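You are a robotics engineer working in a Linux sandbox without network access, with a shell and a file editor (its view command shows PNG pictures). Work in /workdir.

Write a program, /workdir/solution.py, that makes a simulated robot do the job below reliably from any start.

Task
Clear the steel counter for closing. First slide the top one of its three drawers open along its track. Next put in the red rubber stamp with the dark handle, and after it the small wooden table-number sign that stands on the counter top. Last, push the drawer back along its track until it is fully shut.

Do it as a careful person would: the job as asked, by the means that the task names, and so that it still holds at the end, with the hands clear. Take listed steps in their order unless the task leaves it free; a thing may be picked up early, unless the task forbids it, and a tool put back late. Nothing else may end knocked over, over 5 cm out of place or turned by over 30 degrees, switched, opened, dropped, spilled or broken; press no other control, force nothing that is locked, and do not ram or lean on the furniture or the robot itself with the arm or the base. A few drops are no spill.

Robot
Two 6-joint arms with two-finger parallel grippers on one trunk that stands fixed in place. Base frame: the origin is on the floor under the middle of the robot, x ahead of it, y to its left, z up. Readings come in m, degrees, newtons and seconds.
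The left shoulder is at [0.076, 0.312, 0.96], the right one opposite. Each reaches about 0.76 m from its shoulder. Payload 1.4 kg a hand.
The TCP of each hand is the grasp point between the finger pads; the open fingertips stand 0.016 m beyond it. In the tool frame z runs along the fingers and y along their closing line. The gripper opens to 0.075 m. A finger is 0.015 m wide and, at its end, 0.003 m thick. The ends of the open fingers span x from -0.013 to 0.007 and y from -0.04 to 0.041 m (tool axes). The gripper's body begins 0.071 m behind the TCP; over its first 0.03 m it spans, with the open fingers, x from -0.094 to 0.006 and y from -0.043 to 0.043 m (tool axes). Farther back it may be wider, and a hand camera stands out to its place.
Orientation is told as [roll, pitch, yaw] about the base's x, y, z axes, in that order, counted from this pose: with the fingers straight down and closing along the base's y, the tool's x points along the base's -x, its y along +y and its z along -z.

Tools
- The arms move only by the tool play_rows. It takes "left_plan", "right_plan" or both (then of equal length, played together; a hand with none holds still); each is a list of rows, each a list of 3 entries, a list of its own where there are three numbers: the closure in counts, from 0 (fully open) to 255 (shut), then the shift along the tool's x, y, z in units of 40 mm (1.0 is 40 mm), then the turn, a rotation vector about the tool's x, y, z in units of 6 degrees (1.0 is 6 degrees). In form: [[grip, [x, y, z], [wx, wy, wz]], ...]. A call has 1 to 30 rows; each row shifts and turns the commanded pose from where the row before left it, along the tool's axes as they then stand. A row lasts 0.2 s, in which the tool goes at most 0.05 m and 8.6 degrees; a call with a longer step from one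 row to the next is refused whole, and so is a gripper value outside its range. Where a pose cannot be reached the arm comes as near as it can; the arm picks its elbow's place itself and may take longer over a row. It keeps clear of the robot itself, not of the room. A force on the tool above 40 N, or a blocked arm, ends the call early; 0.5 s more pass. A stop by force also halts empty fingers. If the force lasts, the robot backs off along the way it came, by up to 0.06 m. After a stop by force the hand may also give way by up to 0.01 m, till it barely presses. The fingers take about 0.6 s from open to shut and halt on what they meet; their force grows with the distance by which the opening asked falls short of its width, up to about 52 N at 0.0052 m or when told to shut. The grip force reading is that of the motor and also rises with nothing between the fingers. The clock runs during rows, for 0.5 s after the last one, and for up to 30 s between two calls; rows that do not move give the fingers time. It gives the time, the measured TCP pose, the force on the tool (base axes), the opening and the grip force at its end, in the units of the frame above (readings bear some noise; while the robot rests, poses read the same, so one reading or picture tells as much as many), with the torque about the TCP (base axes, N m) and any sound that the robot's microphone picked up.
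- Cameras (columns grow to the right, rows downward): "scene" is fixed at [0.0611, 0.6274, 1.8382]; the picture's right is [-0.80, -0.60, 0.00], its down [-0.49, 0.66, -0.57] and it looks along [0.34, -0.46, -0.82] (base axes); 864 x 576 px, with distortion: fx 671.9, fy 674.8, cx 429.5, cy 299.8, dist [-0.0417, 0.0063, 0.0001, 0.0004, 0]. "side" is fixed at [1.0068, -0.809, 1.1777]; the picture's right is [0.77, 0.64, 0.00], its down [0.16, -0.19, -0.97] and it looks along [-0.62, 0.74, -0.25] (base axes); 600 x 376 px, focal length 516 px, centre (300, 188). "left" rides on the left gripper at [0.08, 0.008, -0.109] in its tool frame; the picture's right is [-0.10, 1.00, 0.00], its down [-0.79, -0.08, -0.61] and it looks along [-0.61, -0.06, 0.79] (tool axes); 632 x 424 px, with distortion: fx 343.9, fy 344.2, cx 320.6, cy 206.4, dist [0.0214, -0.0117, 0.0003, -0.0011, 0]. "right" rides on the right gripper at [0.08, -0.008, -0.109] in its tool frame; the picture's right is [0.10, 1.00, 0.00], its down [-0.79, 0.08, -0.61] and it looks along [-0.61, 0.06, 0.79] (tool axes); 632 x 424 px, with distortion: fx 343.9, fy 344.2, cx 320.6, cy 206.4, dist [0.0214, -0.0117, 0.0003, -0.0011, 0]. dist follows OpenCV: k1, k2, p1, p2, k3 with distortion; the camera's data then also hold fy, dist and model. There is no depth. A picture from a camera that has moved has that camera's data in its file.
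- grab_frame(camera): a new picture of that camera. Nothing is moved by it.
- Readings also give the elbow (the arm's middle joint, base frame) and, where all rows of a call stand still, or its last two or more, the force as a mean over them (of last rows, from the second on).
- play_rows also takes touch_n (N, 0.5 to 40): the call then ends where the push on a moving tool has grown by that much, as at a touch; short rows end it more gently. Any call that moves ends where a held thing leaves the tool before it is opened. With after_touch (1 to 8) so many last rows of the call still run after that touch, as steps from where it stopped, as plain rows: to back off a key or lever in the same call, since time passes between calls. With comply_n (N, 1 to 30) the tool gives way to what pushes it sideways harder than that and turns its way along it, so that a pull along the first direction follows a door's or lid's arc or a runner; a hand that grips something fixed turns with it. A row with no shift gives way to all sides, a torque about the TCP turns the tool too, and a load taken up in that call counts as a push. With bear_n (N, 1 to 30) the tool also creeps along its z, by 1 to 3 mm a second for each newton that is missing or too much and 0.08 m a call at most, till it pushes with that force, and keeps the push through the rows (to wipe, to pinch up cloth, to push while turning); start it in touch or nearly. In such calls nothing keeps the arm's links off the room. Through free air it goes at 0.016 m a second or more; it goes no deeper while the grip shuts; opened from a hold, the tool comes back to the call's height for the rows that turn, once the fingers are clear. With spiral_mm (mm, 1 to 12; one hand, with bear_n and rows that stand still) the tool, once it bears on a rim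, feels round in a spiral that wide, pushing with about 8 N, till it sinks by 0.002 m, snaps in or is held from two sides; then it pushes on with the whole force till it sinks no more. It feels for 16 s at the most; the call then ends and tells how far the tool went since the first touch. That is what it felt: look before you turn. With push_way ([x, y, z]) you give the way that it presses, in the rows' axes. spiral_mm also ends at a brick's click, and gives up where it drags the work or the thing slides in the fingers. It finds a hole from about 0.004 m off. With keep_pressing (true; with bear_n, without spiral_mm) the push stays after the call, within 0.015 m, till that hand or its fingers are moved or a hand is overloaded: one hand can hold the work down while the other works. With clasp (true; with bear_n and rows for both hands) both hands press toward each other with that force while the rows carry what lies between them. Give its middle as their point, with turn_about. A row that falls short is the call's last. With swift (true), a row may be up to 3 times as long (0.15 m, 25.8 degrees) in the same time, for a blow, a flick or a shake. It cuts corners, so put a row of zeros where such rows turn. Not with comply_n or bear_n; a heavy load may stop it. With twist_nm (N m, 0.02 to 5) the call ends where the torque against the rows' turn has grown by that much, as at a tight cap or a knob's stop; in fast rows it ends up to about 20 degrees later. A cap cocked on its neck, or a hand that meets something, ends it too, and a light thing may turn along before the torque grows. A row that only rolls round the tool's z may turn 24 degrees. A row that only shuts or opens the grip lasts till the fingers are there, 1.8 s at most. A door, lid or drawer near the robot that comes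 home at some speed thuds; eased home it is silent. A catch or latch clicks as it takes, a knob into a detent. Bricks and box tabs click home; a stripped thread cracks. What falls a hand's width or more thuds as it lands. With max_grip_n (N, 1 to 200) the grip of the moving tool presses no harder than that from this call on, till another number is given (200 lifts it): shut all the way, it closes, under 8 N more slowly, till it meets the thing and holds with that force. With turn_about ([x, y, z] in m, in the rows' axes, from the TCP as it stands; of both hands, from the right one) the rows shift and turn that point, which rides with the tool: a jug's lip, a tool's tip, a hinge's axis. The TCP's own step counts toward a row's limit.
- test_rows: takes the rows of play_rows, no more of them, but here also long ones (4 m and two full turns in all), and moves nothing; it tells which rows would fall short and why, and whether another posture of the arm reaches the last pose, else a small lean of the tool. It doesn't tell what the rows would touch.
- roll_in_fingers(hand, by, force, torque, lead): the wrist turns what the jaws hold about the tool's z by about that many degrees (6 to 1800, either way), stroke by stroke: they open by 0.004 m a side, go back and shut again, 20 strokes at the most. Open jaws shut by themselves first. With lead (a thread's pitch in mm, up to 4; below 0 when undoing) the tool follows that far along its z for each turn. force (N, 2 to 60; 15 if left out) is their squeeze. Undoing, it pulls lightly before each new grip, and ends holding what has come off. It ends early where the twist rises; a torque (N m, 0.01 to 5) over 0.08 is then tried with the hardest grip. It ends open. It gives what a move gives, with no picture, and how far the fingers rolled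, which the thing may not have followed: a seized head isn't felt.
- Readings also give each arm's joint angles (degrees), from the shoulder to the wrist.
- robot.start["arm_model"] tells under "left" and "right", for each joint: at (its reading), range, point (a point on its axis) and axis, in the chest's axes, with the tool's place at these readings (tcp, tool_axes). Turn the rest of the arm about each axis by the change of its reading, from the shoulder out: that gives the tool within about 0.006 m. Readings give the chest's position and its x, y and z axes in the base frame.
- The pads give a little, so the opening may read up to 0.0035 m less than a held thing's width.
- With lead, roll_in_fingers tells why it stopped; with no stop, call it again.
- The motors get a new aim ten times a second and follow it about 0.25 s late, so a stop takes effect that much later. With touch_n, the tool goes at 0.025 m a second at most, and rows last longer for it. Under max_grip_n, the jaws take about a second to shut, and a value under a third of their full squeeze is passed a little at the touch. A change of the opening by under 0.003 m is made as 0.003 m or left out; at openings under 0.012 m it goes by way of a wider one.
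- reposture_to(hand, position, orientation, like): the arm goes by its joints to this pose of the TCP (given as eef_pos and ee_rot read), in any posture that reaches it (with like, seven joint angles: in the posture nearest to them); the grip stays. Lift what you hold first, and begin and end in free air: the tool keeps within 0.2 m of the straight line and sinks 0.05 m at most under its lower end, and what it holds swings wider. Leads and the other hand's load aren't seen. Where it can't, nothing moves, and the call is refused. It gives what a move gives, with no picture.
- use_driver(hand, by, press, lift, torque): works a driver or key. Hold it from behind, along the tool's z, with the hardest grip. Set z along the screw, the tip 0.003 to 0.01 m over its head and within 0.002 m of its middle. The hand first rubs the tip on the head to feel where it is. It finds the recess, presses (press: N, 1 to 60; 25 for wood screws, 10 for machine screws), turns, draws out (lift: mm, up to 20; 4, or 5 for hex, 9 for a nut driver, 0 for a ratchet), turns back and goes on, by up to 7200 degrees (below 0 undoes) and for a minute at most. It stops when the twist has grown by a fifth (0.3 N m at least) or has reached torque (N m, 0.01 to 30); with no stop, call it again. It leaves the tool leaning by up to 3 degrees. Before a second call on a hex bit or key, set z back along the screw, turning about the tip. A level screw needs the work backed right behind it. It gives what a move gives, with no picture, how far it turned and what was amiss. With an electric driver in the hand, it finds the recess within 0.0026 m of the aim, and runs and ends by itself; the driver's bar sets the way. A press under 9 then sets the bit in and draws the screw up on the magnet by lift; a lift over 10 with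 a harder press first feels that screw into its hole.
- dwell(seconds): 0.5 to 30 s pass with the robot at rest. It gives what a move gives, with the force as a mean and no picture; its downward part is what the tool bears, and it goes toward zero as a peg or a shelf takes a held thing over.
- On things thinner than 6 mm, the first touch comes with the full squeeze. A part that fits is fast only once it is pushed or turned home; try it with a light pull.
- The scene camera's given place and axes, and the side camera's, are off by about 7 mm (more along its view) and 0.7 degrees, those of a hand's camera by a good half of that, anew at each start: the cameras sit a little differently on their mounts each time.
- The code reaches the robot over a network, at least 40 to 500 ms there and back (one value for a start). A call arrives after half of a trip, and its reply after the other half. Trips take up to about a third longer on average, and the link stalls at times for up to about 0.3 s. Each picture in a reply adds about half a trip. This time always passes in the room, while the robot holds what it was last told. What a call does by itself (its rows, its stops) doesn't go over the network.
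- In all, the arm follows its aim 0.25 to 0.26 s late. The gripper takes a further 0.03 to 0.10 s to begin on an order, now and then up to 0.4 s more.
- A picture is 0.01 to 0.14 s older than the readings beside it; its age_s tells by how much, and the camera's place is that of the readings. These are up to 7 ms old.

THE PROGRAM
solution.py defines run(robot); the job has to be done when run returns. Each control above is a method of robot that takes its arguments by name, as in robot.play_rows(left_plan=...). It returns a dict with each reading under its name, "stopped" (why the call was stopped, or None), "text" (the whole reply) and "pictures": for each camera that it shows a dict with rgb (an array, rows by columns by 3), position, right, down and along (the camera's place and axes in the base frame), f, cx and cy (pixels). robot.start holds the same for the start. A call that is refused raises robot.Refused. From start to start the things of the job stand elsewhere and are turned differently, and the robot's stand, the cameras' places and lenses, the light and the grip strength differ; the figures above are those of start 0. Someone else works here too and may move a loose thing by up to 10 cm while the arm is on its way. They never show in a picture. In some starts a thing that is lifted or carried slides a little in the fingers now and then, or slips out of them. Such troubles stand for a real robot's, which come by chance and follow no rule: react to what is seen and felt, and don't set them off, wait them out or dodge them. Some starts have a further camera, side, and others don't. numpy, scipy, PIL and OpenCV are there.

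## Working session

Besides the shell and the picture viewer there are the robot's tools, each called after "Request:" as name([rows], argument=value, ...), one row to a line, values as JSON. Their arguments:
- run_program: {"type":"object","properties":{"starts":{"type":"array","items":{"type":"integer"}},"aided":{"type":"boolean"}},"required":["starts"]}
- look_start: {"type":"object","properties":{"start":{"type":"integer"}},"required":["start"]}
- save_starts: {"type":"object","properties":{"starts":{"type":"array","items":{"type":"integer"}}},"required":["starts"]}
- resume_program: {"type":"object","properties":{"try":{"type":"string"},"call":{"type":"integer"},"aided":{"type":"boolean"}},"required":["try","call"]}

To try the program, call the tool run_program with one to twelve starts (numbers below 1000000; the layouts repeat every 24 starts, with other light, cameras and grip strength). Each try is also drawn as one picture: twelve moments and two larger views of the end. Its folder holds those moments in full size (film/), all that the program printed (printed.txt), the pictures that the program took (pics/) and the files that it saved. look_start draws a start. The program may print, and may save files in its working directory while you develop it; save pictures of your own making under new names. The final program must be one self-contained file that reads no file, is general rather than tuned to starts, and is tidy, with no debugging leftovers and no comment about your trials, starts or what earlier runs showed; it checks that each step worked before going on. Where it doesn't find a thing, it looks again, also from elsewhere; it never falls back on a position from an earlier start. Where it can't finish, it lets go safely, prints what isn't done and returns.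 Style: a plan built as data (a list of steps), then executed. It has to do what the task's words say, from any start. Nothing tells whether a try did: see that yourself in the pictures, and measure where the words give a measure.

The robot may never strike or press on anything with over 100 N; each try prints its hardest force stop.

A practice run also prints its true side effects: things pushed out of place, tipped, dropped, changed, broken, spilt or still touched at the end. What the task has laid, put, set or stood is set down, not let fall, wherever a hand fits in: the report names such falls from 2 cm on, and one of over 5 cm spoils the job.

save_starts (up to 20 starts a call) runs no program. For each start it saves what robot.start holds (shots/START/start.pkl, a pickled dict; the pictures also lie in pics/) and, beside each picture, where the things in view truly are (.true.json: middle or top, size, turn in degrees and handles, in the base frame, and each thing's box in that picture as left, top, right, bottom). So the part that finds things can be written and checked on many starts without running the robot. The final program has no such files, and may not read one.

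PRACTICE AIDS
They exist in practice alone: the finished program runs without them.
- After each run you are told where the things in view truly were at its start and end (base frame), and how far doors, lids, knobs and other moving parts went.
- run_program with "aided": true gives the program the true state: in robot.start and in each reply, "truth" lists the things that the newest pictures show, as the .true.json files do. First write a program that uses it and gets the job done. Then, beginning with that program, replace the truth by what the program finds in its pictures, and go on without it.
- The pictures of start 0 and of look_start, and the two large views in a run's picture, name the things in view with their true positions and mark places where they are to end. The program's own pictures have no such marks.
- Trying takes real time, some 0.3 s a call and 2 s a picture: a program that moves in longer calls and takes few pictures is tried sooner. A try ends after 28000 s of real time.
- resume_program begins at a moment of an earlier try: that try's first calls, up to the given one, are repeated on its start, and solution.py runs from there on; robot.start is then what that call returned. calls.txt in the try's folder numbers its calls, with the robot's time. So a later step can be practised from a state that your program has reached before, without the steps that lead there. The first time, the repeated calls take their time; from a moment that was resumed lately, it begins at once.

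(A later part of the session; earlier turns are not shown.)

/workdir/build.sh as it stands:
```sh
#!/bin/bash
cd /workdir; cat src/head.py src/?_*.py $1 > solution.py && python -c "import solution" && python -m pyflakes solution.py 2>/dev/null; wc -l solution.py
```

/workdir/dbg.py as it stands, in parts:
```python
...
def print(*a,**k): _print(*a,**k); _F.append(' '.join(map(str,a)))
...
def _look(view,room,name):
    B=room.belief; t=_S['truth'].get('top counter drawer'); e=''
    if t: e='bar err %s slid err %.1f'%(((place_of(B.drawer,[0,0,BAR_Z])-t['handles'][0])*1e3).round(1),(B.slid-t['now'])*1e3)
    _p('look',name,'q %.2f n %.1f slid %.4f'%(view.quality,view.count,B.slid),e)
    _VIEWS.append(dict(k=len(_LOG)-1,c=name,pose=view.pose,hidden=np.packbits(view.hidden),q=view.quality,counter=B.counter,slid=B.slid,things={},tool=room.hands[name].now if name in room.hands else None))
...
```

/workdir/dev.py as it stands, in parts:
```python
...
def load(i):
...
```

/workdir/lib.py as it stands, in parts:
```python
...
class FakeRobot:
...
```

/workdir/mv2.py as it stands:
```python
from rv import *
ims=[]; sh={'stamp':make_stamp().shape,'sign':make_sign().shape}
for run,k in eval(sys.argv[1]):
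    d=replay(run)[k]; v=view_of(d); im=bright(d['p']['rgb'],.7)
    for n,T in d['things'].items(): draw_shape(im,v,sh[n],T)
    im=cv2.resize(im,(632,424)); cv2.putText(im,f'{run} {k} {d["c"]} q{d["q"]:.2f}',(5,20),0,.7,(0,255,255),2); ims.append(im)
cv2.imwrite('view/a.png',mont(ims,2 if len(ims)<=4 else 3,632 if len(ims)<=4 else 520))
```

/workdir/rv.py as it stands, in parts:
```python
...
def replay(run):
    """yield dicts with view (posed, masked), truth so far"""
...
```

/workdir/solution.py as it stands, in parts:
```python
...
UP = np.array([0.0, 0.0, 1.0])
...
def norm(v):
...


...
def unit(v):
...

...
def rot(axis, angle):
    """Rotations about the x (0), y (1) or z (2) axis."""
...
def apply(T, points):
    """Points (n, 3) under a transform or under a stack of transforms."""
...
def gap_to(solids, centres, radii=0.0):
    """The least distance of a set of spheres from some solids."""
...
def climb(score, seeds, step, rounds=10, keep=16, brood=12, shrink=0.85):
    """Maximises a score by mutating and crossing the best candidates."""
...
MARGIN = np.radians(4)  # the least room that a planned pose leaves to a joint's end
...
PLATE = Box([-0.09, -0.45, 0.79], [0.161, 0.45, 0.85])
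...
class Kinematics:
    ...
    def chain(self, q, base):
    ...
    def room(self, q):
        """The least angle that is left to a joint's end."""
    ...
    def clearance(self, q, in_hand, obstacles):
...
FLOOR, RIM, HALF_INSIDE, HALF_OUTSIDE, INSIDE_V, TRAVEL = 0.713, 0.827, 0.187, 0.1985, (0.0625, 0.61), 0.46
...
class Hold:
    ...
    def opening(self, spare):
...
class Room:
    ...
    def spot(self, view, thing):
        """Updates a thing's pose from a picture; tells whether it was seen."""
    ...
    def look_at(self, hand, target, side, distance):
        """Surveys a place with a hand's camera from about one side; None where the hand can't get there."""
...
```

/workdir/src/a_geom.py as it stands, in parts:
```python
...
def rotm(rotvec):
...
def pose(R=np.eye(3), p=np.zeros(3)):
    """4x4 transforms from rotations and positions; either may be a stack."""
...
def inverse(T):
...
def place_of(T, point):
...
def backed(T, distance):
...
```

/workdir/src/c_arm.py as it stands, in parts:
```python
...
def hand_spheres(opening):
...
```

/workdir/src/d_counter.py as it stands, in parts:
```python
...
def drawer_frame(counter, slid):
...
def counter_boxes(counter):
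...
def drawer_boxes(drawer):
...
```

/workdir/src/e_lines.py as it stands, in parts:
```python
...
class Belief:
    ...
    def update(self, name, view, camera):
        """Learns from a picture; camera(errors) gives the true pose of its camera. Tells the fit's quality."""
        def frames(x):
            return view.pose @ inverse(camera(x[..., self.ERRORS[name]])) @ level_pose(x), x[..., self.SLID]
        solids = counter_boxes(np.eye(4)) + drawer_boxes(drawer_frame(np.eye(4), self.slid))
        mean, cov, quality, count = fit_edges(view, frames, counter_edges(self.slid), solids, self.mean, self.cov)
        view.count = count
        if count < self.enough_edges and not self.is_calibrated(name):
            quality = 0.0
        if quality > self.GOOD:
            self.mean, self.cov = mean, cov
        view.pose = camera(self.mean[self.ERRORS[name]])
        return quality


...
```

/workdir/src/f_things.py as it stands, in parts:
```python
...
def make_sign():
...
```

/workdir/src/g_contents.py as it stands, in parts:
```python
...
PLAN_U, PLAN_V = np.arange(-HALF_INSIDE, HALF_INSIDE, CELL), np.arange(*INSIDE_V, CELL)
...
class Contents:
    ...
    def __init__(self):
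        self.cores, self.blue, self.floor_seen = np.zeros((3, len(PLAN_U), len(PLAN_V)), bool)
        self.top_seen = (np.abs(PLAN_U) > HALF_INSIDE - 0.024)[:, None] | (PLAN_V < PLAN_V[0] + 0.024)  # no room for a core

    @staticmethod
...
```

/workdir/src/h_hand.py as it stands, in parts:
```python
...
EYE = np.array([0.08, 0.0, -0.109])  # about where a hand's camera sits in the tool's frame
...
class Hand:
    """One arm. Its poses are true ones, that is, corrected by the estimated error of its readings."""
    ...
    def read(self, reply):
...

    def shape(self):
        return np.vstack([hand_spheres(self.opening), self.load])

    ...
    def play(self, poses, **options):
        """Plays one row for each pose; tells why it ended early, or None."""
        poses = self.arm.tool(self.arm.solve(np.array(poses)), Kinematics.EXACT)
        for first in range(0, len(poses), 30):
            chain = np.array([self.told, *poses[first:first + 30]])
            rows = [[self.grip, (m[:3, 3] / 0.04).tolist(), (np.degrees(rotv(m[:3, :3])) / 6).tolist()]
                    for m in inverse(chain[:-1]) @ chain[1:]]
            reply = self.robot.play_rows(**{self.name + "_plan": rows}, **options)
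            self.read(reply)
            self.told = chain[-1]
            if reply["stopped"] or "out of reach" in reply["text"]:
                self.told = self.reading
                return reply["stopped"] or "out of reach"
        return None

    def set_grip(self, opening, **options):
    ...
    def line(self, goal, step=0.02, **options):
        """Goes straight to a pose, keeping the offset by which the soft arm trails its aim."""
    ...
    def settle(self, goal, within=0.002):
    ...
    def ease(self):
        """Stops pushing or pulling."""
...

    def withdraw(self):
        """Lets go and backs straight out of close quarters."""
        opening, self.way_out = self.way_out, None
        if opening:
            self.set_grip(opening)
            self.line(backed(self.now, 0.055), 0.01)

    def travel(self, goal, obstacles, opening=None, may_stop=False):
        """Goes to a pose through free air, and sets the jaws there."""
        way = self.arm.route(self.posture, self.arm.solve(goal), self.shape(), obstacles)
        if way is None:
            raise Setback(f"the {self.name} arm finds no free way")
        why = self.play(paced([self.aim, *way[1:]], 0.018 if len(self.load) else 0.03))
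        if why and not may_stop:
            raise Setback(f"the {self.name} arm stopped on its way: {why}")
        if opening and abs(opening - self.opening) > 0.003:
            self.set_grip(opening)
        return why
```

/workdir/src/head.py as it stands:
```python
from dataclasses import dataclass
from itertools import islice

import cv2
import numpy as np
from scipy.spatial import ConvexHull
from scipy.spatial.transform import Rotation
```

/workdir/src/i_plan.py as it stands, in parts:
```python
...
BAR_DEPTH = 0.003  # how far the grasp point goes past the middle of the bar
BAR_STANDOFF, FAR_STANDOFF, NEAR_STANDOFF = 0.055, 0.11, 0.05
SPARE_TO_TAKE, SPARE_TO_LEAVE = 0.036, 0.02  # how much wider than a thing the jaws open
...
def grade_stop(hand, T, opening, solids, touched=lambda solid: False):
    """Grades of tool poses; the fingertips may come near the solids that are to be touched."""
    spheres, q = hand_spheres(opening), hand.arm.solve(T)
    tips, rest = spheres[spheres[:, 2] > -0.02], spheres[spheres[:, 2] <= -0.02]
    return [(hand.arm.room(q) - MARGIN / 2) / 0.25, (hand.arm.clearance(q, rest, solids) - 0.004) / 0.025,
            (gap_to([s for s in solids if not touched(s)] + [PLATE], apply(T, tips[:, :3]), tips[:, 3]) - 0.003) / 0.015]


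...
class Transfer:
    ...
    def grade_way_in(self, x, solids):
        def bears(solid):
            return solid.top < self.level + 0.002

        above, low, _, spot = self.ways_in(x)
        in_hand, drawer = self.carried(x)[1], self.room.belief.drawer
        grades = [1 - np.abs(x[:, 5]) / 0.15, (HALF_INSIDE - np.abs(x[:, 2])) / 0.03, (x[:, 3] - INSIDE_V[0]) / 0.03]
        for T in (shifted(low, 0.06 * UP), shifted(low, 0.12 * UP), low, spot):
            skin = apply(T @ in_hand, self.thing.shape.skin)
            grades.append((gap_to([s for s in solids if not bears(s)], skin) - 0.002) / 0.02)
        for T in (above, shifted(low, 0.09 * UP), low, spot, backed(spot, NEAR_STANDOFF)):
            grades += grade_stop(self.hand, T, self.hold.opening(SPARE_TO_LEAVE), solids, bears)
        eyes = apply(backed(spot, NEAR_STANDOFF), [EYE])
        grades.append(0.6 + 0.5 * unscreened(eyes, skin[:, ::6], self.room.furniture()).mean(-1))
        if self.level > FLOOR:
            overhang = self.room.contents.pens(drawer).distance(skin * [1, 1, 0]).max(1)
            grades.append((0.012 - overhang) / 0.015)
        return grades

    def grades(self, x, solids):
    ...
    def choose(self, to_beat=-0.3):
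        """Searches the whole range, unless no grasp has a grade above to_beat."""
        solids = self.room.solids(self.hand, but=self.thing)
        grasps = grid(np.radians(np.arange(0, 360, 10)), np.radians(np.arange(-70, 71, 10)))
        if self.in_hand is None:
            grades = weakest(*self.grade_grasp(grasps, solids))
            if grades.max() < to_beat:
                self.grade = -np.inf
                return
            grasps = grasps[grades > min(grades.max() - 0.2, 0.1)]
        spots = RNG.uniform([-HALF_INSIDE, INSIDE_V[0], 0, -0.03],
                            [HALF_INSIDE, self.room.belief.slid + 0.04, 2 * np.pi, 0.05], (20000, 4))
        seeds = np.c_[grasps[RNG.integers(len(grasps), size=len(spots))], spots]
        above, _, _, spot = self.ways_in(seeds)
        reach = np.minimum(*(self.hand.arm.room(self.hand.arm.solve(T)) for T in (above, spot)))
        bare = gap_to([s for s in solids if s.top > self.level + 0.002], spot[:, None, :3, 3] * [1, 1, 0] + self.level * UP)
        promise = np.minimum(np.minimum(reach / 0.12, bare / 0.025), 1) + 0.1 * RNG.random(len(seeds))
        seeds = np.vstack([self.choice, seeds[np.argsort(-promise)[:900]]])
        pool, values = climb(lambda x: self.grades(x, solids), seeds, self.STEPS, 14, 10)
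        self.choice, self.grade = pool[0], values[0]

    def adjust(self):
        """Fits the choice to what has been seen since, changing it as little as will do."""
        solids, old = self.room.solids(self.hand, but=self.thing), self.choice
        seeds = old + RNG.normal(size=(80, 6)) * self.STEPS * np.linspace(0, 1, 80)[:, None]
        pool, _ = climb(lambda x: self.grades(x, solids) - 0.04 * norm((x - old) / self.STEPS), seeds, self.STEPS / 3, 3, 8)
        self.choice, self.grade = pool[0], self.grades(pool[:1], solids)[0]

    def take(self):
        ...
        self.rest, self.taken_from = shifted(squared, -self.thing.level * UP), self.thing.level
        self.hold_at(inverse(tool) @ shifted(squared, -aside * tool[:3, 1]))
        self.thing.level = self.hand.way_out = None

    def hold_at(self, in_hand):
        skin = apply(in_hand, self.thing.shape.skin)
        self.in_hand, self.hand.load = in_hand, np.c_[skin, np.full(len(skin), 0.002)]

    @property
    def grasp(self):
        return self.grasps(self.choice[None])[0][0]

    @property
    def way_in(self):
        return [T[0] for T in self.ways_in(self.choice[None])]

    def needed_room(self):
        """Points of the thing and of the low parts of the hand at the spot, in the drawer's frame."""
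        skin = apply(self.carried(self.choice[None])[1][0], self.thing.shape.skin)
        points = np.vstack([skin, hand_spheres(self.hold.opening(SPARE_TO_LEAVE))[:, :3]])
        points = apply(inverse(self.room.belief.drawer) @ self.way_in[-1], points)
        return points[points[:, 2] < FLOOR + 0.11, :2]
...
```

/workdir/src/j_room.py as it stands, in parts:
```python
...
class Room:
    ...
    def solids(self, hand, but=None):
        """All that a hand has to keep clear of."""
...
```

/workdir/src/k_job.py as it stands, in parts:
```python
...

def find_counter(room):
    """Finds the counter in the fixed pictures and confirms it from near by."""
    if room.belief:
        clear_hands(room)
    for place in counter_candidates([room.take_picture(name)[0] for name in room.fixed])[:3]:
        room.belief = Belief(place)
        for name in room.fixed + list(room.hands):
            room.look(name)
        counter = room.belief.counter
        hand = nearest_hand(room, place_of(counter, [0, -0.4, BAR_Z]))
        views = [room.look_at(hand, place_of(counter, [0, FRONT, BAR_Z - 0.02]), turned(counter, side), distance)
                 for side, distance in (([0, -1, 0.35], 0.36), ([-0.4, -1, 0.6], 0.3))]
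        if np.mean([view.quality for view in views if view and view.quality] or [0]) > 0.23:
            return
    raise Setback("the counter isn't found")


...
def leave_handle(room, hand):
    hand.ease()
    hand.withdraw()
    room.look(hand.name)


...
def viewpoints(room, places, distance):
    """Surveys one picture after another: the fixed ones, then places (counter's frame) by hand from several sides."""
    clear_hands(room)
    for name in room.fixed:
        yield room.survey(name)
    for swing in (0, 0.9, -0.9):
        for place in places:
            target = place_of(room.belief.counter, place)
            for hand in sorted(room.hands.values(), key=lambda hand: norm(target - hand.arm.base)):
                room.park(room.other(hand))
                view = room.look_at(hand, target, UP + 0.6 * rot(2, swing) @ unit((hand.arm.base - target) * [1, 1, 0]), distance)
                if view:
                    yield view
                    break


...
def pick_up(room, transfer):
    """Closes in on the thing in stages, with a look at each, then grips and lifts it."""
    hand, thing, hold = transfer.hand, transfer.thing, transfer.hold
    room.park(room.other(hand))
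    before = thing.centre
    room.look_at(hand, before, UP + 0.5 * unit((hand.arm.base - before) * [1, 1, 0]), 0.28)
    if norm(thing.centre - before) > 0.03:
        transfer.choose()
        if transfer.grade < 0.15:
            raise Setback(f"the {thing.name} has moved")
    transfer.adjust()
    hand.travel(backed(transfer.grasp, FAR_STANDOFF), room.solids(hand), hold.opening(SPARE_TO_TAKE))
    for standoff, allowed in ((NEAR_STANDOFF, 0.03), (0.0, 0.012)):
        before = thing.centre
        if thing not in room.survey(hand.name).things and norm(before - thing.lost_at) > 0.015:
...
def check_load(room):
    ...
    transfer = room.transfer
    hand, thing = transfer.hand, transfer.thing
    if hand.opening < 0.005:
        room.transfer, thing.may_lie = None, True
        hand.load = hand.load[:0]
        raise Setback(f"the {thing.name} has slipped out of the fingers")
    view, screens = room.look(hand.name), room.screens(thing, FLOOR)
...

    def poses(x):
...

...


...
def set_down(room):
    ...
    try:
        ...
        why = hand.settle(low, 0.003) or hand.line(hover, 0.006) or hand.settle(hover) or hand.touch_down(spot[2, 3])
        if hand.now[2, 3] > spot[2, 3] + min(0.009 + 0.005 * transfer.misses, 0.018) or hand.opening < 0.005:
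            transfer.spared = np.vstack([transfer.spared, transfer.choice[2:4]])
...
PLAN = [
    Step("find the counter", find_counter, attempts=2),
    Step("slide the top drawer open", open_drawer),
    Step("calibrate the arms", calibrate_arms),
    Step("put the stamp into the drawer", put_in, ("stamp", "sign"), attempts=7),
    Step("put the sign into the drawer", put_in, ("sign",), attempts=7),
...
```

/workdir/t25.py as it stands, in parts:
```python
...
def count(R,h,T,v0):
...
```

```bash
cd /workdir && mkdir -p old/src6 && cp src/* old/src6/ && python - <<'E'
def sub(f,a,b):
    s=open(f).read(); assert s.count(a)==1,(f,a,s.count(a)); open(f,'w').write(s.replace(a,b))
# react at once to a reported loss
sub('src/h_hand.py','''    def shape(self):
''','''    @property
    def is_loaded(self):
        return len(self.load) > 0 and self.opening > 0.005

    def shape(self):
''')
sub('src/h_hand.py','''            self.told = chain[-1]
            if reply["stopped"] or''','''            self.told = chain[-1]
            if "left the tool" in str(reply["stopped"]):
                self.load = self.load[:0]
            if reply["stopped"] or''')
sub('src/h_hand.py','0.018 if len(self.load) else 0.03','0.018 if self.is_loaded else 0.03')
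sub('src/k_job.py','''    if hand.opening < 0.005:
        room.transfer, thing.may_lie = None, True
        hand.load = hand.load[:0]
''','''    if not hand.is_loaded:
        room.transfer, thing.may_lie = None, True
        hand.load, hand.way_out = hand.load[:0], transfer.hold.opening(SPARE_TO_LEAVE)
''')
sub('src/k_job.py','0.018) or hand.opening < 0.005:','0.018) or not hand.is_loaded:')
# tidying
sub('src/e_lines.py','''        view.count = count
''','')
sub('src/g_contents.py','''        self.top_seen = (np.abs(PLAN_U) > HALF_INSIDE - 0.024)[:, None] | (PLAN_V < PLAN_V[0] + 0.024)  # no room for a core
''','''        by_wall = 0.024  # no roll's core fits nearer to a wall
        self.top_seen = (np.abs(PLAN_U) > HALF_INSIDE - by_wall)[:, None] | (PLAN_V < PLAN_V[0] + by_wall)
''')
sub('src/g_contents.py','''        return cv2.remap(cv2.GaussianBlur(image, (0, 0), 0.8), pixels, None, cv2.INTER_LINEAR), \\
            seen.reshape(len(PLAN_U), -1)
''','''        plan = cv2.remap(cv2.GaussianBlur(image, (0, 0), 0.8), pixels, None, cv2.INTER_LINEAR)
        return plan, seen.reshape(plan.shape)
''')
sub('src/i_plan.py','''    return [(hand.arm.room(q) - MARGIN / 2) / 0.25, (hand.arm.clearance(q, rest, solids) - 0.004) / 0.025,
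            (gap_to([s for s in solids if not touched(s)] + [PLATE], apply(T, tips[:, :3]), tips[:, 3]) - 0.003) / 0.015]
''','''    tips_gap = gap_to([s for s in solids if not touched(s)] + [PLATE], apply(T, tips[:, :3]), tips[:, 3])
    return [(hand.arm.room(q) - MARGIN / 2) / 0.25, (hand.arm.clearance(q, rest, solids) - 0.004) / 0.025,
            (tips_gap - 0.003) / 0.015]
''')
sub('src/i_plan.py','''        bare = gap_to([s for s in solids if s.top > self.level + 0.002], spot[:, None, :3, 3] * [1, 1, 0] + self.level * UP)
''','''        under = spot[:, None, :3, 3] * [1, 1, 0] + self.level * UP
        bare = gap_to([s for s in solids if s.top > self.level + 0.002], under)
''')
sub('src/i_plan.py','''        pool, _ = climb(lambda x: self.grades(x, solids) - 0.04 * norm((x - old) / self.STEPS), seeds, self.STEPS / 3, 3, 8)
''','''        pool, _ = climb(lambda x: self.grades(x, solids) - 0.04 * norm((x - old) / self.STEPS),
                        seeds, self.STEPS / 3, rounds=3, keep=8)
''')
sub('src/i_plan.py','seeds, self.STEPS, 14, 10)','seeds, self.STEPS, rounds=14, keep=10)')
sub('src/k_job.py','''                view = room.look_at(hand, target, UP + 0.6 * rot(2, swing) @ unit((hand.arm.base - target) * [1, 1, 0]), distance)
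''','''                view = room.look_at(hand, target, UP + 0.6 * rot(2, swing) @ toward_arm(hand, target), distance)
''')
sub('src/k_job.py','''    room.look_at(hand, before, UP + 0.5 * unit((hand.arm.base - before) * [1, 1, 0]), 0.28)
''','''    room.look_at(hand, before, UP + 0.5 * toward_arm(hand, before), 0.28)
''')
sub('src/k_job.py','''def find_counter(room):''','''def toward_arm(hand, point):
    return unit((hand.arm.base - point) * [1, 1, 0])


def find_counter(room):''')
sub('src/head.py','from dataclasses import dataclass','''"""Puts the stamp and the table-number sign into the counter's top drawer, and shuts it.

The counter, its drawer and the two things are found by fitting models of their edges to the pictures;
the same fits correct the arms' readings. Grips, spots in the drawer and ways through the air are
planned from what has been seen. The job itself is the list PLAN at the end of the file.
Lengths are in metres and angles in radians.
"""
from dataclasses import dataclass''')
sub('dbg.py',"'q %.2f n %.1f slid %.4f'%(view.quality,view.count,B.slid)","'q %.2f slid %.4f'%(view.quality,B.slid)")
E
awk 'length>120{print FILENAME": "FNR": "length}' src/*.py; ./build.sh; python - <<'E'
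import re
s=open('/workdir/solution.py').read()
for m in re.finditer(r'\n+# -{20,}.*',s): print(repr(m[0][:4]),m[0].strip()[60:])
print(repr(s[-60:]))
E
./build.sh dbg.py
```

```text
1898 solution.py
'\n\n\n#' ------ geometry
'\n\n\n#' ------ pictures
'\n\n\n#' ------ arm kinematics and paths
'\n\n\n#' ------ the counter
'\n\n\n#' ------ fitting known edges
'\n\n\n#' ------ the things
'\n# -' ------ what lies in the drawer
'\n\n\n#' ------ driving a hand
'\n# -' ------ choosing poses
'\n# -' ------ the room as far as it is known
'\n# -' ------ the steps
'\n\n\n#' ------ the plan
'stamp and the sign are in the top drawer, and it is shut.")\n'
1966 solution.py
```

Request:
run_program(starts=[98,64,9,136,160,134], aided=true)

```text
start 98: the program ran to its end; ended at 309 s after 135 calls; force stops 0; side effects: none; picture: runs/016_start98/film.png
truly, at the start (base frame, m): top counter drawer middle [0.601, 0.393, 0.744], slid to 0.0 (shut 0.0, open 0.46); paid stamp middle [0.638, 0.2, 0.916], turned -117.0 degrees; table number middle [0.391, 0.265, 0.921], turned -102.0 degrees; dish cloth middle [0.472, 0.747, 0.897], its own corners [[0.574, 0.737, 0.891], [0.456, 0.716, 0.881], [0.361, 0.787, 0.881], [0.573, 0.807, 0.881]], 34% lying open
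truly, at the end (base frame, m): top counter drawer middle [0.601, 0.393, 0.744], slid to 0.0 (shut 0.0, open 0.46); paid stamp middle [0.628, 0.487, 0.749], turned -114.0 degrees; table number middle [0.496, 0.418, 0.754], turned -97.0 degrees; dish cloth middle [0.472, 0.747, 0.897], its own corners [[0.574, 0.737, 0.891], [0.456, 0.716, 0.881], [0.361, 0.787, 0.881], [0.573, 0.807, 0.881]], 34% lying open
truly, parts that move: top counter drawer slides from 0 (shut) to 460 (open) mm: 0 at the start, 0 to 398.8 on the way, 0 at the end; middle counter drawer slides from 0 (shut) to 460 (open) mm: 0 at the start, 0 to 0 on the way, 0 at the end; calculator zero key slides from 0 (shut) to 2 (open) mm: -0 at the start, -0 to -0 on the way, -0 at the end; calculator divide key slides from 0 (shut) to 2 (open) mm: -0 at the start, -0 to -0 on the way, -0 at the end; calculator two key slides from 0 (shut) to 2 (open) mm: -0 at the start, -0 to -0 on the way, -0 at the end; calculator equals key slides from 0 (shut) to 2 (open) mm: -0 at the start, -0 to -0 on the way, -0 at the end
The stamp and the sign are in the top drawer, and it is shut.

start 64: the program ran to its end; ended at 361 s after 131 calls; force stops 0; side effects: none; picture: runs/016_start64/film.png
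truly, at the start (base frame, m): top counter drawer middle [0.632, -0.077, 0.744], slid to 0.0 (shut 0.0, open 0.46); paid stamp middle [0.518, -0.008, 0.916], turned -42.0 degrees; table number middle [0.445, -0.048, 0.921], turned 151.0 degrees; dish cloth middle [0.792, 0.265, 0.897], its own corners [[0.856, 0.186, 0.891], [0.759, 0.255, 0.881], [0.741, 0.372, 0.881], [0.905, 0.236, 0.881]], 34% lying open
truly, at the end (base frame, m): top counter drawer middle [0.632, -0.077, 0.744], slid to -0.0 (shut 0.0, open 0.46); paid stamp middle [0.655, -0.276, 0.749], turned -130.0 degrees; table number middle [0.494, -0.123, 0.764], turned 134.0 degrees
truly, parts that move: top counter drawer slides from 0 (shut) to 460 (open) mm: 0 at the start, 0 to 201.9 on the way, -0 at the end; middle counter drawer slides from 0 (shut) to 460 (open) mm: 0 at the start, 0 to 0 on the way, 0 at the end; calculator clear key slides from 0 (shut) to 2 (open) mm: -0 at the start, -0 to -0 on the way, -0 at the end; calculator zero key slides from 0 (shut) to 2 (open) mm: -0 at the start, -0 to -0 on the way, -0 at the end; left takeaway cupboard door turns from 0 (shut) to 100 (open) degrees: 0 at the start, 0 to 0 on the way, 0 at the end
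The stamp and the sign are in the top drawer, and it is shut.

start 9: the program ran to its end; ended at 283 s after 124 calls; force stops 0; side effects: none; picture: runs/016_start9/film.png
truly, at the start (base frame, m): top counter drawer middle [0.551, 0.343, 0.744], slid to 0.0 (shut 0.0, open 0.46); paid stamp middle [0.493, 0.16, 0.916], turned 125.0 degrees; table number middle [0.405, 0.138, 0.921], turned -140.0 degrees; dish cloth middle [0.422, 0.697, 0.897], its own corners [[0.524, 0.687, 0.891], [0.406, 0.666, 0.881], [0.311, 0.737, 0.881], [0.523, 0.757, 0.881]], 34% lying open; dish cloth middle [0.6, 0.611, 0.898], its own corners [[0.645, 0.714, 0.881], [0.601, 0.642, 0.881], [0.609, 0.571, 0.881], [0.69, 0.599, 0.881]], 27% lying open; middle counter drawer middle [0.551, 0.337, 0.544], slid to 0.0 (shut 0.0, open 0.46)
truly, at the end (base frame, m): top counter drawer middle [0.551, 0.343, 0.744], slid to 0.0 (shut 0.0, open 0.46); paid stamp middle [0.597, 0.425, 0.749], turned 125.0 degrees; table number middle [0.491, 0.398, 0.754], turned -100.0 degrees; dish cloth middle [0.422, 0.697, 0.897], its own corners [[0.524, 0.687, 0.891], [0.406, 0.666, 0.881], [0.311, 0.737, 0.881], [0.523, 0.757, 0.881]], 34% lying open
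truly, parts that move: top counter drawer slides from 0 (shut) to 460 (open) mm: 0 at the start, 0 to 396.5 on the way, 0 at the end; middle counter drawer slides from 0 (shut) to 460 (open) mm: 0 at the start, 0 to 0 on the way, 0 at the end; calculator one key slides from 0 (shut) to 2 (open) mm: -0 at the start, -0 to -0 on the way, -0 at the end; calculator zero key slides from 0 (shut) to 2 (open) mm: -0 at the start, -0 to -0 on the way, -0 at the end; calculator two key slides from 0 (shut) to 2 (open) mm: -0 at the start, -0 to -0 on the way, -0 at the end; calculator eight key slides from 0 (shut) to 2 (open) mm: -0 at the start, -0 to -0 on the way, -0 at the end; calculator divide key slides from 0 (shut) to 2 (open) mm: -0 at the start, -0 to -0 on the way, -0 at the end; calculator three key slides from 0 (shut) to 2 (open) mm: -0 at the start, -0 to -0 on the way, -0 at the end
The stamp and the sign are in the top drawer, and it is shut.

start 136: the program ran to its end; ended at 300 s after 131 calls; force stops 0; side effects: none; picture: runs/016_start136/film.png
truly, at the start (base frame, m): top counter drawer middle [0.632, -0.077, 0.744], slid to 0.0 (shut 0.0, open 0.46); paid stamp middle [0.518, -0.008, 0.916], turned -42.0 degrees; table number middle [0.445, -0.048, 0.921], turned 151.0 degrees; dish cloth middle [0.792, 0.265, 0.897], its own corners [[0.856, 0.186, 0.891], [0.759, 0.255, 0.881], [0.741, 0.372, 0.881], [0.905, 0.236, 0.881]], 34% lying open
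truly, at the end (base frame, m): top counter drawer middle [0.632, -0.077, 0.744], slid to 0.0 (shut 0.0, open 0.46); paid stamp middle [0.657, -0.286, 0.749], turned -134.0 degrees; table number middle [0.45, -0.122, 0.732], turned 135.0 degrees
truly, parts that move: top counter drawer slides from 0 (shut) to 460 (open) mm: 0 at the start, 0 to 203.6 on the way, 0 at the end; middle counter drawer slides from 0 (shut) to 460 (open) mm: 0 at the start, 0 to 0 on the way, 0 at the end; calculator clear key slides from 0 (shut) to 2 (open) mm: -0 at the start, -0 to -0 on the way, -0 at the end; left takeaway cupboard door turns from 0 (shut) to 100 (open) degrees: 0 at the start, 0 to 0 on the way, 0 at the end
The stamp and the sign are in the top drawer, and it is shut.

start 160: the program ran to its end; ended at 275 s after 121 calls; force stops 0; side effects: none; picture: runs/016_start160/film.png
truly, at the start (base frame, m): top counter drawer middle [0.632, -0.077, 0.744], slid to 0.0 (shut 0.0, open 0.46); paid stamp middle [0.518, -0.008, 0.916], turned -42.0 degrees; table number middle [0.445, -0.048, 0.921], turned 151.0 degrees; dish cloth middle [0.792, 0.265, 0.897], its own corners [[0.856, 0.186, 0.891], [0.759, 0.255, 0.881], [0.741, 0.372, 0.881], [0.905, 0.236, 0.881]], 34% lying open
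truly, at the end (base frame, m): top counter drawer middle [0.632, -0.077, 0.744], slid to -0.0 (shut 0.0, open 0.46); paid stamp middle [0.668, -0.272, 0.749], turned -129.0 degrees; table number middle [0.491, -0.081, 0.764], turned 138.0 degrees
truly, parts that move: top counter drawer slides from 0 (shut) to 460 (open) mm: 0 at the start, 0 to 204.8 on the way, -0 at the end; middle counter drawer slides from 0 (shut) to 460 (open) mm: 0 at the start, 0 to 0 on the way, 0 at the end; left takeaway cupboard door turns from 0 (shut) to 100 (open) degrees: 0 at the start, 0 to 0 on the way, 0 at the end
The stamp and the sign are in the top drawer, and it is shut.

start 134: the program ran to its end; ended at 270 s after 118 calls; force stops 0; side effects: none; picture: runs/016_start134/film.png
truly, at the start (base frame, m): top counter drawer middle [0.703, 0.065, 0.744], slid to 0.0 (shut 0.0, open 0.46); paid stamp middle [0.455, 0.052, 0.916], turned 65.0 degrees; table number middle [0.488, 0.146, 0.921], turned 141.0 degrees
truly, at the end (base frame, m): top counter drawer middle [0.703, 0.065, 0.744], slid to -0.0 (shut 0.0, open 0.46); paid stamp middle [0.643, 0.068, 0.749], turned 131.0 degrees; table number middle [0.604, 0.136, 0.754], turned 126.0 degrees; snow ice slide middle [-0.299, 0.574, 1.068], slid to 0.0 (shut 0.0, open 0.1)
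truly, parts that move: top counter drawer slides from 0 (shut) to 460 (open) mm: 0 at the start, 0 to 303.3 on the way, -0 at the end; snow ice slide slides from 0 (shut) to 100 (open) mm: 0 at the start, 0 to 0 on the way, 0 at the end; middle counter drawer slides from 0 (shut) to 460 (open) mm: 0 at the start, 0 to 0 on the way, 0 at the end; calculator clear key slides from 0 (shut) to 2 (open) mm: -0 at the start, -0 to -0 on the way, -0 at the end; soy milk slide slides from 0 (shut) to 100 (open) mm: 100 at the start, 100 to 100 on the way, 100 at the end
The stamp and the sign are in the top drawer, and it is shut.
```

```bash
cd /workdir && export OMP_NUM_THREADS=1; cat fault.py buildf.sh; grep -n "plan sign" runs/016_start136/dbg.txt | tail -1; grep -n "let go" -B3 -A5 runs/016_start136/dbg.txt | tail -9 | cut -c1-170; python - <<'E'
import pickle,glob,sys
for run in ['016_start136','016_start160','016_start64','015_start112','013_start64']:
    L=pickle.load(open(f'runs/{run}/log.pkl','rb')); prev=None; print(run)
    for k,(n,a,o) in enumerate(L):
        T={t['name']:t for t in o.get('truth',[]) or []}
        t=T.get('table number')
        if t and t['centre'][2]<.78:
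            s=(round(t['centre'][2],3),t.get('tilt'))
            if s!=prev: print('  ',k,n,t['centre'],t.get('tilt'),T.get('top counter drawer',{}).get('now'))
            prev=s
E
```

```text
# ---- practice-only faults
FAULTS=dict(FAULTSPEC)
_CNT={}
def _faulty(room,f=check_load):
    T=room.transfer; n=_CNT[T.thing.name]=_CNT.get(T.thing.name,0)+1; kind=FAULTS.get((T.thing.name,n)); h=T.hand
    if kind and h.opening>.005:
        _p('FAULT',kind)
        if kind=='tip':
            ax=unit(np.cross(h.now[:3,1],UP)); P=nudge(np.r_[0,0,0,ax*.75],h.now[:3,3])@h.now
            if h.arm.room(h.arm.solve(P))<0: P=nudge(np.r_[0,0,0,-ax*.75],h.now[:3,3])@h.now
            h.line(P,.01)
        h.set_grip(.075); h.line(backed(h.now,.02),.01); h.set_grip(0)
    return f(room)
check_load=_faulty
#!/bin/bash
cd /workdir; (cat dbg.py; sed "s/FAULTSPEC/$1/" fault.py) > /tmp/dbgf.py; ./build.sh /tmp/dbgf.py
73:[82 188s] plan sign right level 0.723 h0 g 0.22 tilt -38 spot (-103,148) tuck  0
95-[96 234s] adjust sign right level 0.723 h0 g 0.22 tilt -37 spot (-102,146) tuck  0
96-[99 239s] look right q 0.39 slid 0.2038 bar err [-0.2  1.6  0. ] slid err 0.2
97-[99 239s] adjust sign right level 0.723 h0 g 0.22 tilt -37 spot (-103,146) tuck  0
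98:[106 248s] let go: lowest 0.7239 lag [-6.3 -3.9 -5.4] force [-0.2, 0.0, 4.9] err [-149. -181.  242.] yaw 5 tilt 0
99-[107 250s] grip right 0.0325 -> 0.0327
100-[109 252s] look right q 0.31 slid 0.2038 bar err [-0.2  1.7  0. ] slid err 0.2
101-[109 252s]    sees stamp m 0.32 [ 0.5173 -0.4314  0.753 ] upright err [ 4. -1.  4.] yaw 1 tilt 0
102-[111 262s] grip right 0.075 -> 0.0749
103-[112 262s] look scene q 0.28 slid 0.2039 bar err [-0.3  1.6  0. ] slid err 0.3
016_start136
   91 play_rows [0.496, -0.043, 0.524] 0 0.2036
   110 play_rows [0.306, -0.266, 0.732] 99 0.2036
   120 play_rows [0.496, -0.043, 0.524] 0 0.0366
   131 play_rows [0.45, -0.122, 0.732] 99 0.0
016_start160
   81 play_rows [0.496, -0.043, 0.524] 0 0.2048
   101 play_rows [0.346, -0.226, 0.764] 0 0.2048
   111 play_rows [0.496, -0.043, 0.524] 0 0.034
   121 play_rows [0.491, -0.081, 0.764] 0 -0.0
016_start64
   92 play_rows [0.496, -0.043, 0.524] 0 0.2019
   110 play_rows [0.351, -0.266, 0.764] 0 0.2019
   120 play_rows [0.496, -0.043, 0.524] 0 0.0369
   131 play_rows [0.494, -0.123, 0.764] 0 -0.0
015_start112
   106 play_rows [0.347, -0.22, 0.774] 1 0.2014
   107 play_rows [0.347, -0.219, 0.768] 1 0.2014
   108 play_rows [0.347, -0.219, 0.765] 1 0.2014
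   110 play_rows [0.348, -0.221, 0.764] 0 0.2014
013_start64
   140 play_rows [0.352, -0.216, 0.778] 1 0.1994
   141 play_rows [0.352, -0.215, 0.772] 1 0.1994
   142 play_rows [0.352, -0.215, 0.765] 1 0.1994
   143 play_rows [0.353, -0.216, 0.765] 0 0.1994
   144 play_rows [0.353, -0.217, 0.764] 0 0.1994
```

```bash
cd /workdir && export OMP_NUM_THREADS=1; sed -n 84,110p runs/016_start136/dbg.txt | cut -c1-150; python mv2.py "[('016_start136',96),('016_start136',99),('016_start136',109),('016_start136',112)]"
```

```text
[90 220s]    sees sign m 0.55 [ 0.4449 -0.048   0.9248] upright err [-0.  0.  4.] yaw -0 tilt 0
[90 220s]    sees stamp m 0.34 [ 0.5134 -0.439   0.7514] upright err [ 0. -9.  2.] yaw 72 tilt 0
[90 220s] adjust sign right level 0.723 h0 g 0.22 tilt -38 spot (-102,148) tuck  0
[91 225s] reach miss [ 1.1  0.6 -0. ]
[92 227s] grip right 0 -> 0.0137
[92 227s]    held sign open 0.0137 point [-5.1  0.  -2.4] lean 0.0 err [-51.  -5. 401.] yaw 26 tilt 0
[94 229s] look right q 0.33 slid 0.2037 bar err [0.1 1.5 0. ] slid err 0.1
[94 229s]    held sign open 0.0137 point [-6.3 -0.4  1.8] lean 1.0 err [ 5. -1.  1.] yaw 1 tilt 1
[94 229s] adjust sign right level 0.723 h0 g 0.23 tilt -37 spot (-104,146) tuck  0
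[96 234s] look right q 0.26 slid 0.2038 bar err [-0.1  1.5  0. ] slid err 0.2
[96 234s]    held sign open 0.0137 point [-6.2  0.6 -1.5] lean 0.9 err [ 5. -3.  1.] yaw 2 tilt 1
[96 234s] adjust sign right level 0.723 h0 g 0.22 tilt -37 spot (-102,146) tuck  0
[99 239s] look right q 0.39 slid 0.2038 bar err [-0.2  1.6  0. ] slid err 0.2
[99 239s] adjust sign right level 0.723 h0 g 0.22 tilt -37 spot (-103,146) tuck  0
[106 248s] let go: lowest 0.7239 lag [-6.3 -3.9 -5.4] force [-0.2, 0.0, 4.9] err [-149. -181.  242.] yaw 5 tilt 0
[107 250s] grip right 0.0325 -> 0.0327
[109 252s] look right q 0.31 slid 0.2038 bar err [-0.2  1.7  0. ] slid err 0.2
[109 252s]    sees stamp m 0.32 [ 0.5173 -0.4314  0.753 ] upright err [ 4. -1.  4.] yaw 1 tilt 0
[111 262s] grip right 0.075 -> 0.0749
[112 262s] look scene q 0.28 slid 0.2039 bar err [-0.3  1.6  0. ] slid err 0.3
[112 262s]    sees sign m 0.21 [ 0.3323 -0.2295  0.7533] LYING err [26. 36. 21.] yaw -88 tilt 99
[112 262s] bar grip left -1.15
[112 262s] bar grip right 0.66
[114 271s] grip right 0.042 -> 0.0422
[115 271s] look right q 0.32 slid 0.2038 bar err [-0.3  1.6  0. ] slid err 0.2
[118 276s] reach miss [ 0.5 -1.1  1. ]
[119 277s] grip right 0 -> 0.0103
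```

View /workdir/view/a.png

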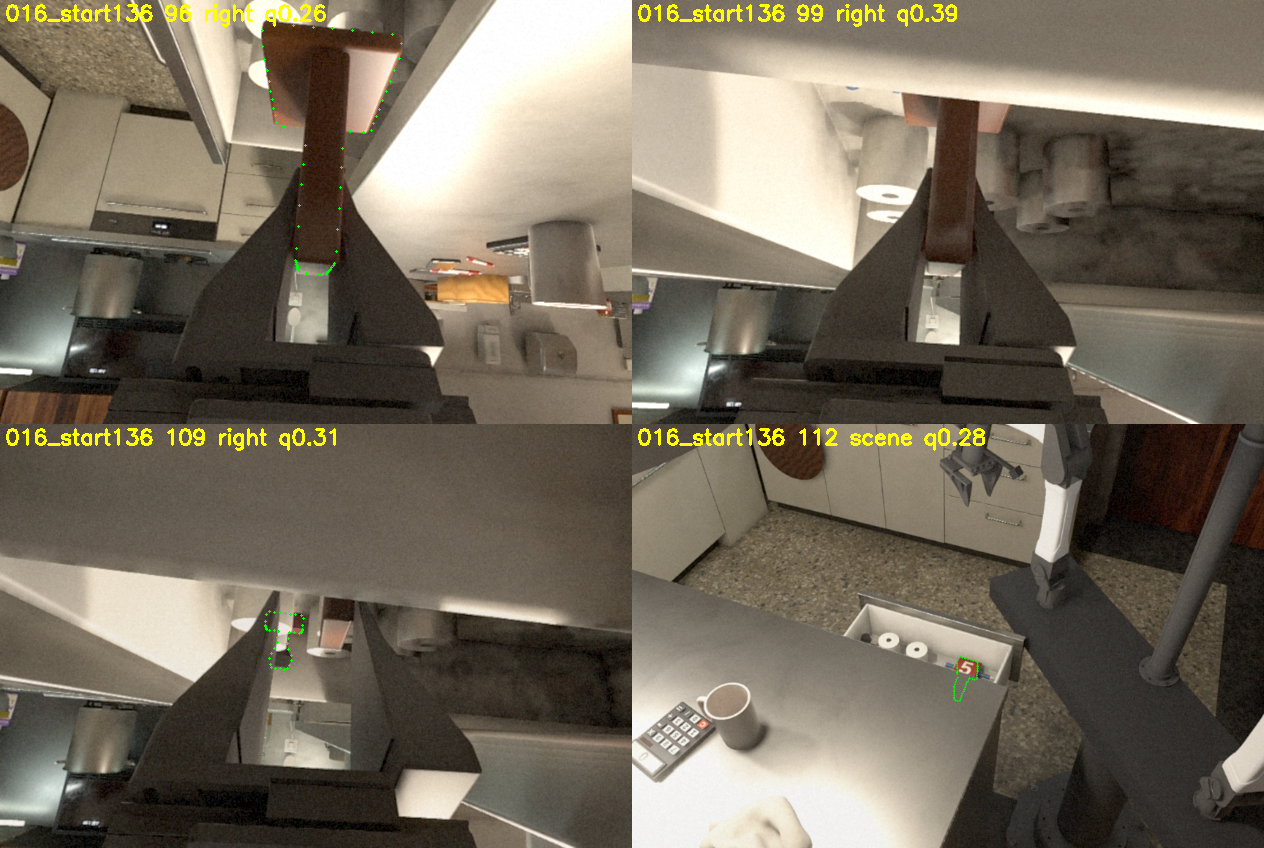

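```bash
cd /workdir && export OMP_NUM_THREADS=1; cat > t34.py <<'E'
from rv import *
run,name,k,kv=sys.argv[1],sys.argv[2],int(sys.argv[3]),int(sys.argv[4])
L=pickle.load(open(f'runs/{run}/log.pkl','rb')); D=replay(run); d=D[kv]
h=Hand(FakeRobot(L[0][2]),name); last=[o for n,a,o in L[:k] if 'time' in o][-1]; h.read(last)
corr=d['tool']@inverse(h.reading)
held=[x for kk,x in D.items() if 'sign' in x['things'] and kk<kv][-1]; ih=inverse(held['tool'])@held['things']['sign']
h2=Hand(FakeRobot(L[0][2]),name); h2.read(L[int(sys.argv[5])][2]); P=corr@h2.reading@ih
s=make_sign(); s.pose=P; print('sign',s.centre)
T=h.reading.copy(); sp=hand_spheres(h.opening); C=d['counter']
for i,(g,p,w) in enumerate(L[k][1][name+'_plan'][:14]):
    T=T@pose(rotm(np.radians(6)*np.array(w)),np.array(p)*.04); W=corr@T
    print(i,(place_of(inverse(C),W[:3,3])*1e3).round(0),'gap sign %.1f'%(gap_to(s.solids(),apply(W,sp[:,:3]),sp[:,3])*1e3),'drawer %.1f'%(gap_to(drawer_boxes(drawer_frame(C,d['slid']))+counter_boxes(C),apply(W,sp[:,:3]),sp[:,3])*1e3))
print((place_of(inverse(C),s.centre)*1e3).round(0))
E
python t34.py 016_start136 right 110 109 106
```

```text
sign [ 0.3458 -0.2241  0.7675]
0 [-127.  -67.  819.] gap sign -6.3 drawer 33.3
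1 [-106.  -73.  831.] gap sign 5.5 drawer 39.1
2 [-81. -83. 846.] gap sign 23.4 drawer 34.7
3 [-58. -96. 861.] gap sign 47.1 drawer 31.7
4 [ -37. -111.  876.] gap sign 76.8 drawer 29.1
5 [ -17. -131.  890.] gap sign 92.1 drawer 31.5
6 [  -0. -154.  899.] gap sign 112.8 drawer 38.4
7 [  14. -180.  910.] gap sign 139.7 drawer 45.0
8 [  24. -206.  922.] gap sign 169.6 drawer 59.3
9 [  32. -233.  934.] gap sign 201.1 drawer 82.1
10 [  36. -261.  947.] gap sign 233.9 drawer 109.0
11 [  37. -289.  960.] gap sign 267.4 drawer 137.6
12 [  35. -316.  974.] gap sign 301.1 drawer 167.0
13 [  29. -342.  988.] gap sign 332.4 drawer 196.5
[-97. -49. 767.]
```

```bash
cd /workdir && export OMP_NUM_THREADS=1; cat t14.py | head -30; timeout 250 python t14.py 0 '[16,14,22,11]' 2>&1 | cut -c1-170 | tail -12; python - <<'E'
def sub(f,a,b):
    f='/workdir/'+f; s=open(f).read(); assert s.count(a)==1,(f,a,s.count(a)); open(f,'w').write(s.replace(a,b))
sub('src/h_hand.py','''    def withdraw(self):
''','''    def withdraw(self, distance=0.055):
''')
sub('src/h_hand.py','''            self.line(backed(self.now, 0.055), 0.01)
''','''            clear = backed(self.now, distance)
            if not self.line(clear, 0.01):
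                self.settle(clear, 0.005)
''')
sub('src/i_plan.py','BAR_STANDOFF, FAR_STANDOFF, NEAR_STANDOFF = 0.055, 0.11, 0.05','BAR_STANDOFF, FAR_STANDOFF, NEAR_STANDOFF, LEAVING_STANDOFF = 0.055, 0.11, 0.05, 0.07')
sub('src/i_plan.py','low, spot, backed(spot, NEAR_STANDOFF)):','low, spot, backed(spot, LEAVING_STANDOFF)):')
sub('src/i_plan.py','eyes = apply(backed(spot, NEAR_STANDOFF), [EYE])','eyes = apply(backed(spot, LEAVING_STANDOFF), [EYE])')
sub('src/k_job.py','''transfer.hold.opening(SPARE_TO_LEAVE)
    hand.withdraw()
''','''transfer.hold.opening(SPARE_TO_LEAVE)
    hand.withdraw(LEAVING_STANDOFF)
''')
sub('src/k_job.py','''    hand.ease()
    hand.withdraw()
''','''    hand.ease()
    hand.withdraw(BAR_STANDOFF)
''')
E
echo ---; timeout 250 python t14.py 0 '[16,14,22,11]' 2>&1 | cut -c1-170 | tail -12
```

```text
from lib import *
def fake_room(i,shift=0,seed=0,gap=.007):
    s,th=load(i); R=Room(FakeRobot(s)); C=true_counter(th); R.belief=Belief(xyyaw(C)); R.belief.set_slid(min(.40,free_travel(C,gap)),.001)
    c=R.contents; U,W=np.meshgrid(PLAN_U,PLAN_V,indexing='ij')
    c.top_seen[:]=W<R.belief.slid+.0165+.09; c.floor_seen[:]=W<R.belief.slid+.0165+.12
    for u in(.031,.113):
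        for v in(.105,.182,.26): c.cores|=np.hypot(U-u,W-v)<.005
    c.blue|=(U>-.165)&(U<-.035)&(W>.078)&(W<.184)
    rng=np.random.default_rng(seed*100+i)
    for k,n in(('stamp','paid stamp'),('sign','table number')):
        t=R.things[k]; t.pose=level_pose(np.r_[th[n]['centre'][:2],np.radians(th[n]['yaw'])],TOP); t.level=t.last_level=TOP
    if shift:
        for t in R.things.values():
            while True:
                a=rng.uniform(0,6.28); P=shifted(t.pose,shift*np.array([np.cos(a),np.sin(a),0])); l=place_of(inverse(C),P[:3,3])
                if l[0]>END+.03 and l[1]>EDGE+.03 and all(norm(P[:3,3]-o.pose[:3,3])>.075 for o in R.things.values() if o is not t): break
            t.pose=P@pose(rot(2,rng.uniform(-.5,.5)))
    for n,h in R.hands.items(): h.posture=np.radians([70 if n=='left' else -70,0,0,88,0,0])
    return R
def desc(T):
    c=T.choice; return ('PEN ' if T.level>FLOOR else '')+'%s h%d g %.2f tilt %3.0f spot (%4.0f,%3.0f) tuck %2.0f'%(T.hand.name[0],T.thing.holds.index(T.hold),T.grade,np.degrees(c[1]),c[2]*1e3,c[3]*1e3,max(0,c[5])*1e3)
if __name__=='__main__':
    shift=float(sys.argv[1])
    for i in eval(sys.argv[2]):
        R=fake_room(i,shift); st,sg=R.things['stamp'],R.things['sign']; t=time.time()
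        st.level=None; A=plan_transfer(R,sg); st.level=TOP
        B=plan_transfer(R,st,A.needed_room())
        st.pose=B.way_in[-1]@B.carried(B.choice[None])[1][0]; st.level=st.last_level=FLOOR
        D=plan_transfer(R,sg)
        print('%2d slid %.3f %4.1fs'%(i,R.belief.slid,time.time()-t),desc(A),'| stamp',desc(B),'| sign',desc(D),flush=True)
16 slid 0.206 26.1s PEN r h0 g 0.20 tilt -34 spot (-110,142) tuck  0 | stamp r h0 g 0.27 tilt -37 spot ( 160,139) tuck  2 | sign PEN r h0 g 0.20 tilt -34 spot (-111,142) 
14 slid 0.306  8.9s l h0 g 0.66 tilt -24 spot (-120,233) tuck  0 | stamp r h0 g 0.58 tilt -28 spot ( -44,216) tuck  0 | sign l h0 g 0.66 tilt -23 spot (-127,243) tuck  0
22 slid 0.306  7.1s l h0 g 0.79 tilt -28 spot (-115,232) tuck  1 | stamp l h0 g 0.64 tilt -32 spot ( -32,229) tuck  0 | sign l h0 g 0.79 tilt -28 spot (-115,240) tuck  0
11 slid 0.400  7.2s l h0 g 0.66 tilt -30 spot (-113,277) tuck  0 | stamp l h0 g 0.72 tilt -40 spot (  32,343) tuck  0 | sign l h0 g 0.66 tilt -31 spot (-112,264) tuck  1
---
16 slid 0.206 25.7s PEN r h0 g 0.22 tilt -32 spot (-105,132) tuck  0 | stamp r h0 g 0.27 tilt -33 spot ( 158,124) tuck  0 | sign PEN r h0 g 0.22 tilt -32 spot (-106,134) 
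14 slid 0.306  8.5s l h0 g 0.79 tilt -24 spot (-114,241) tuck  0 | stamp r h0 g 0.56 tilt -27 spot ( -36,210) tuck  2 | sign l h0 g 0.78 tilt -23 spot (-116,239) tuck  0
22 slid 0.306  7.0s l h0 g 0.79 tilt -28 spot (-115,231) tuck  0 | stamp l h0 g 0.65 tilt -31 spot ( -34,228) tuck  0 | sign l h0 g 0.85 tilt -25 spot (-115,238) tuck  0
11 slid 0.400  6.8s l h0 g 0.74 tilt -24 spot (-111,245) tuck  0 | stamp l h0 g 0.83 tilt -34 spot (   2,340) tuck  0 | sign l h0 g 0.76 tilt -24 spot (-112,243) tuck  0
```

```bash
cd /workdir && python - <<'E'
s=open('fault.py').read()
s=s.replace("        if kind=='tip':","        if kind=='lost':\n            h.set_grip(.075); h.load=h.load[:0]; return f(room)\n        if kind=='tip':")
open('fault.py','w').write(s)
E
./buildf.sh "{('stamp',1):'lost',('sign',1):'lost'}"
```

```text
1986 solution.py
```

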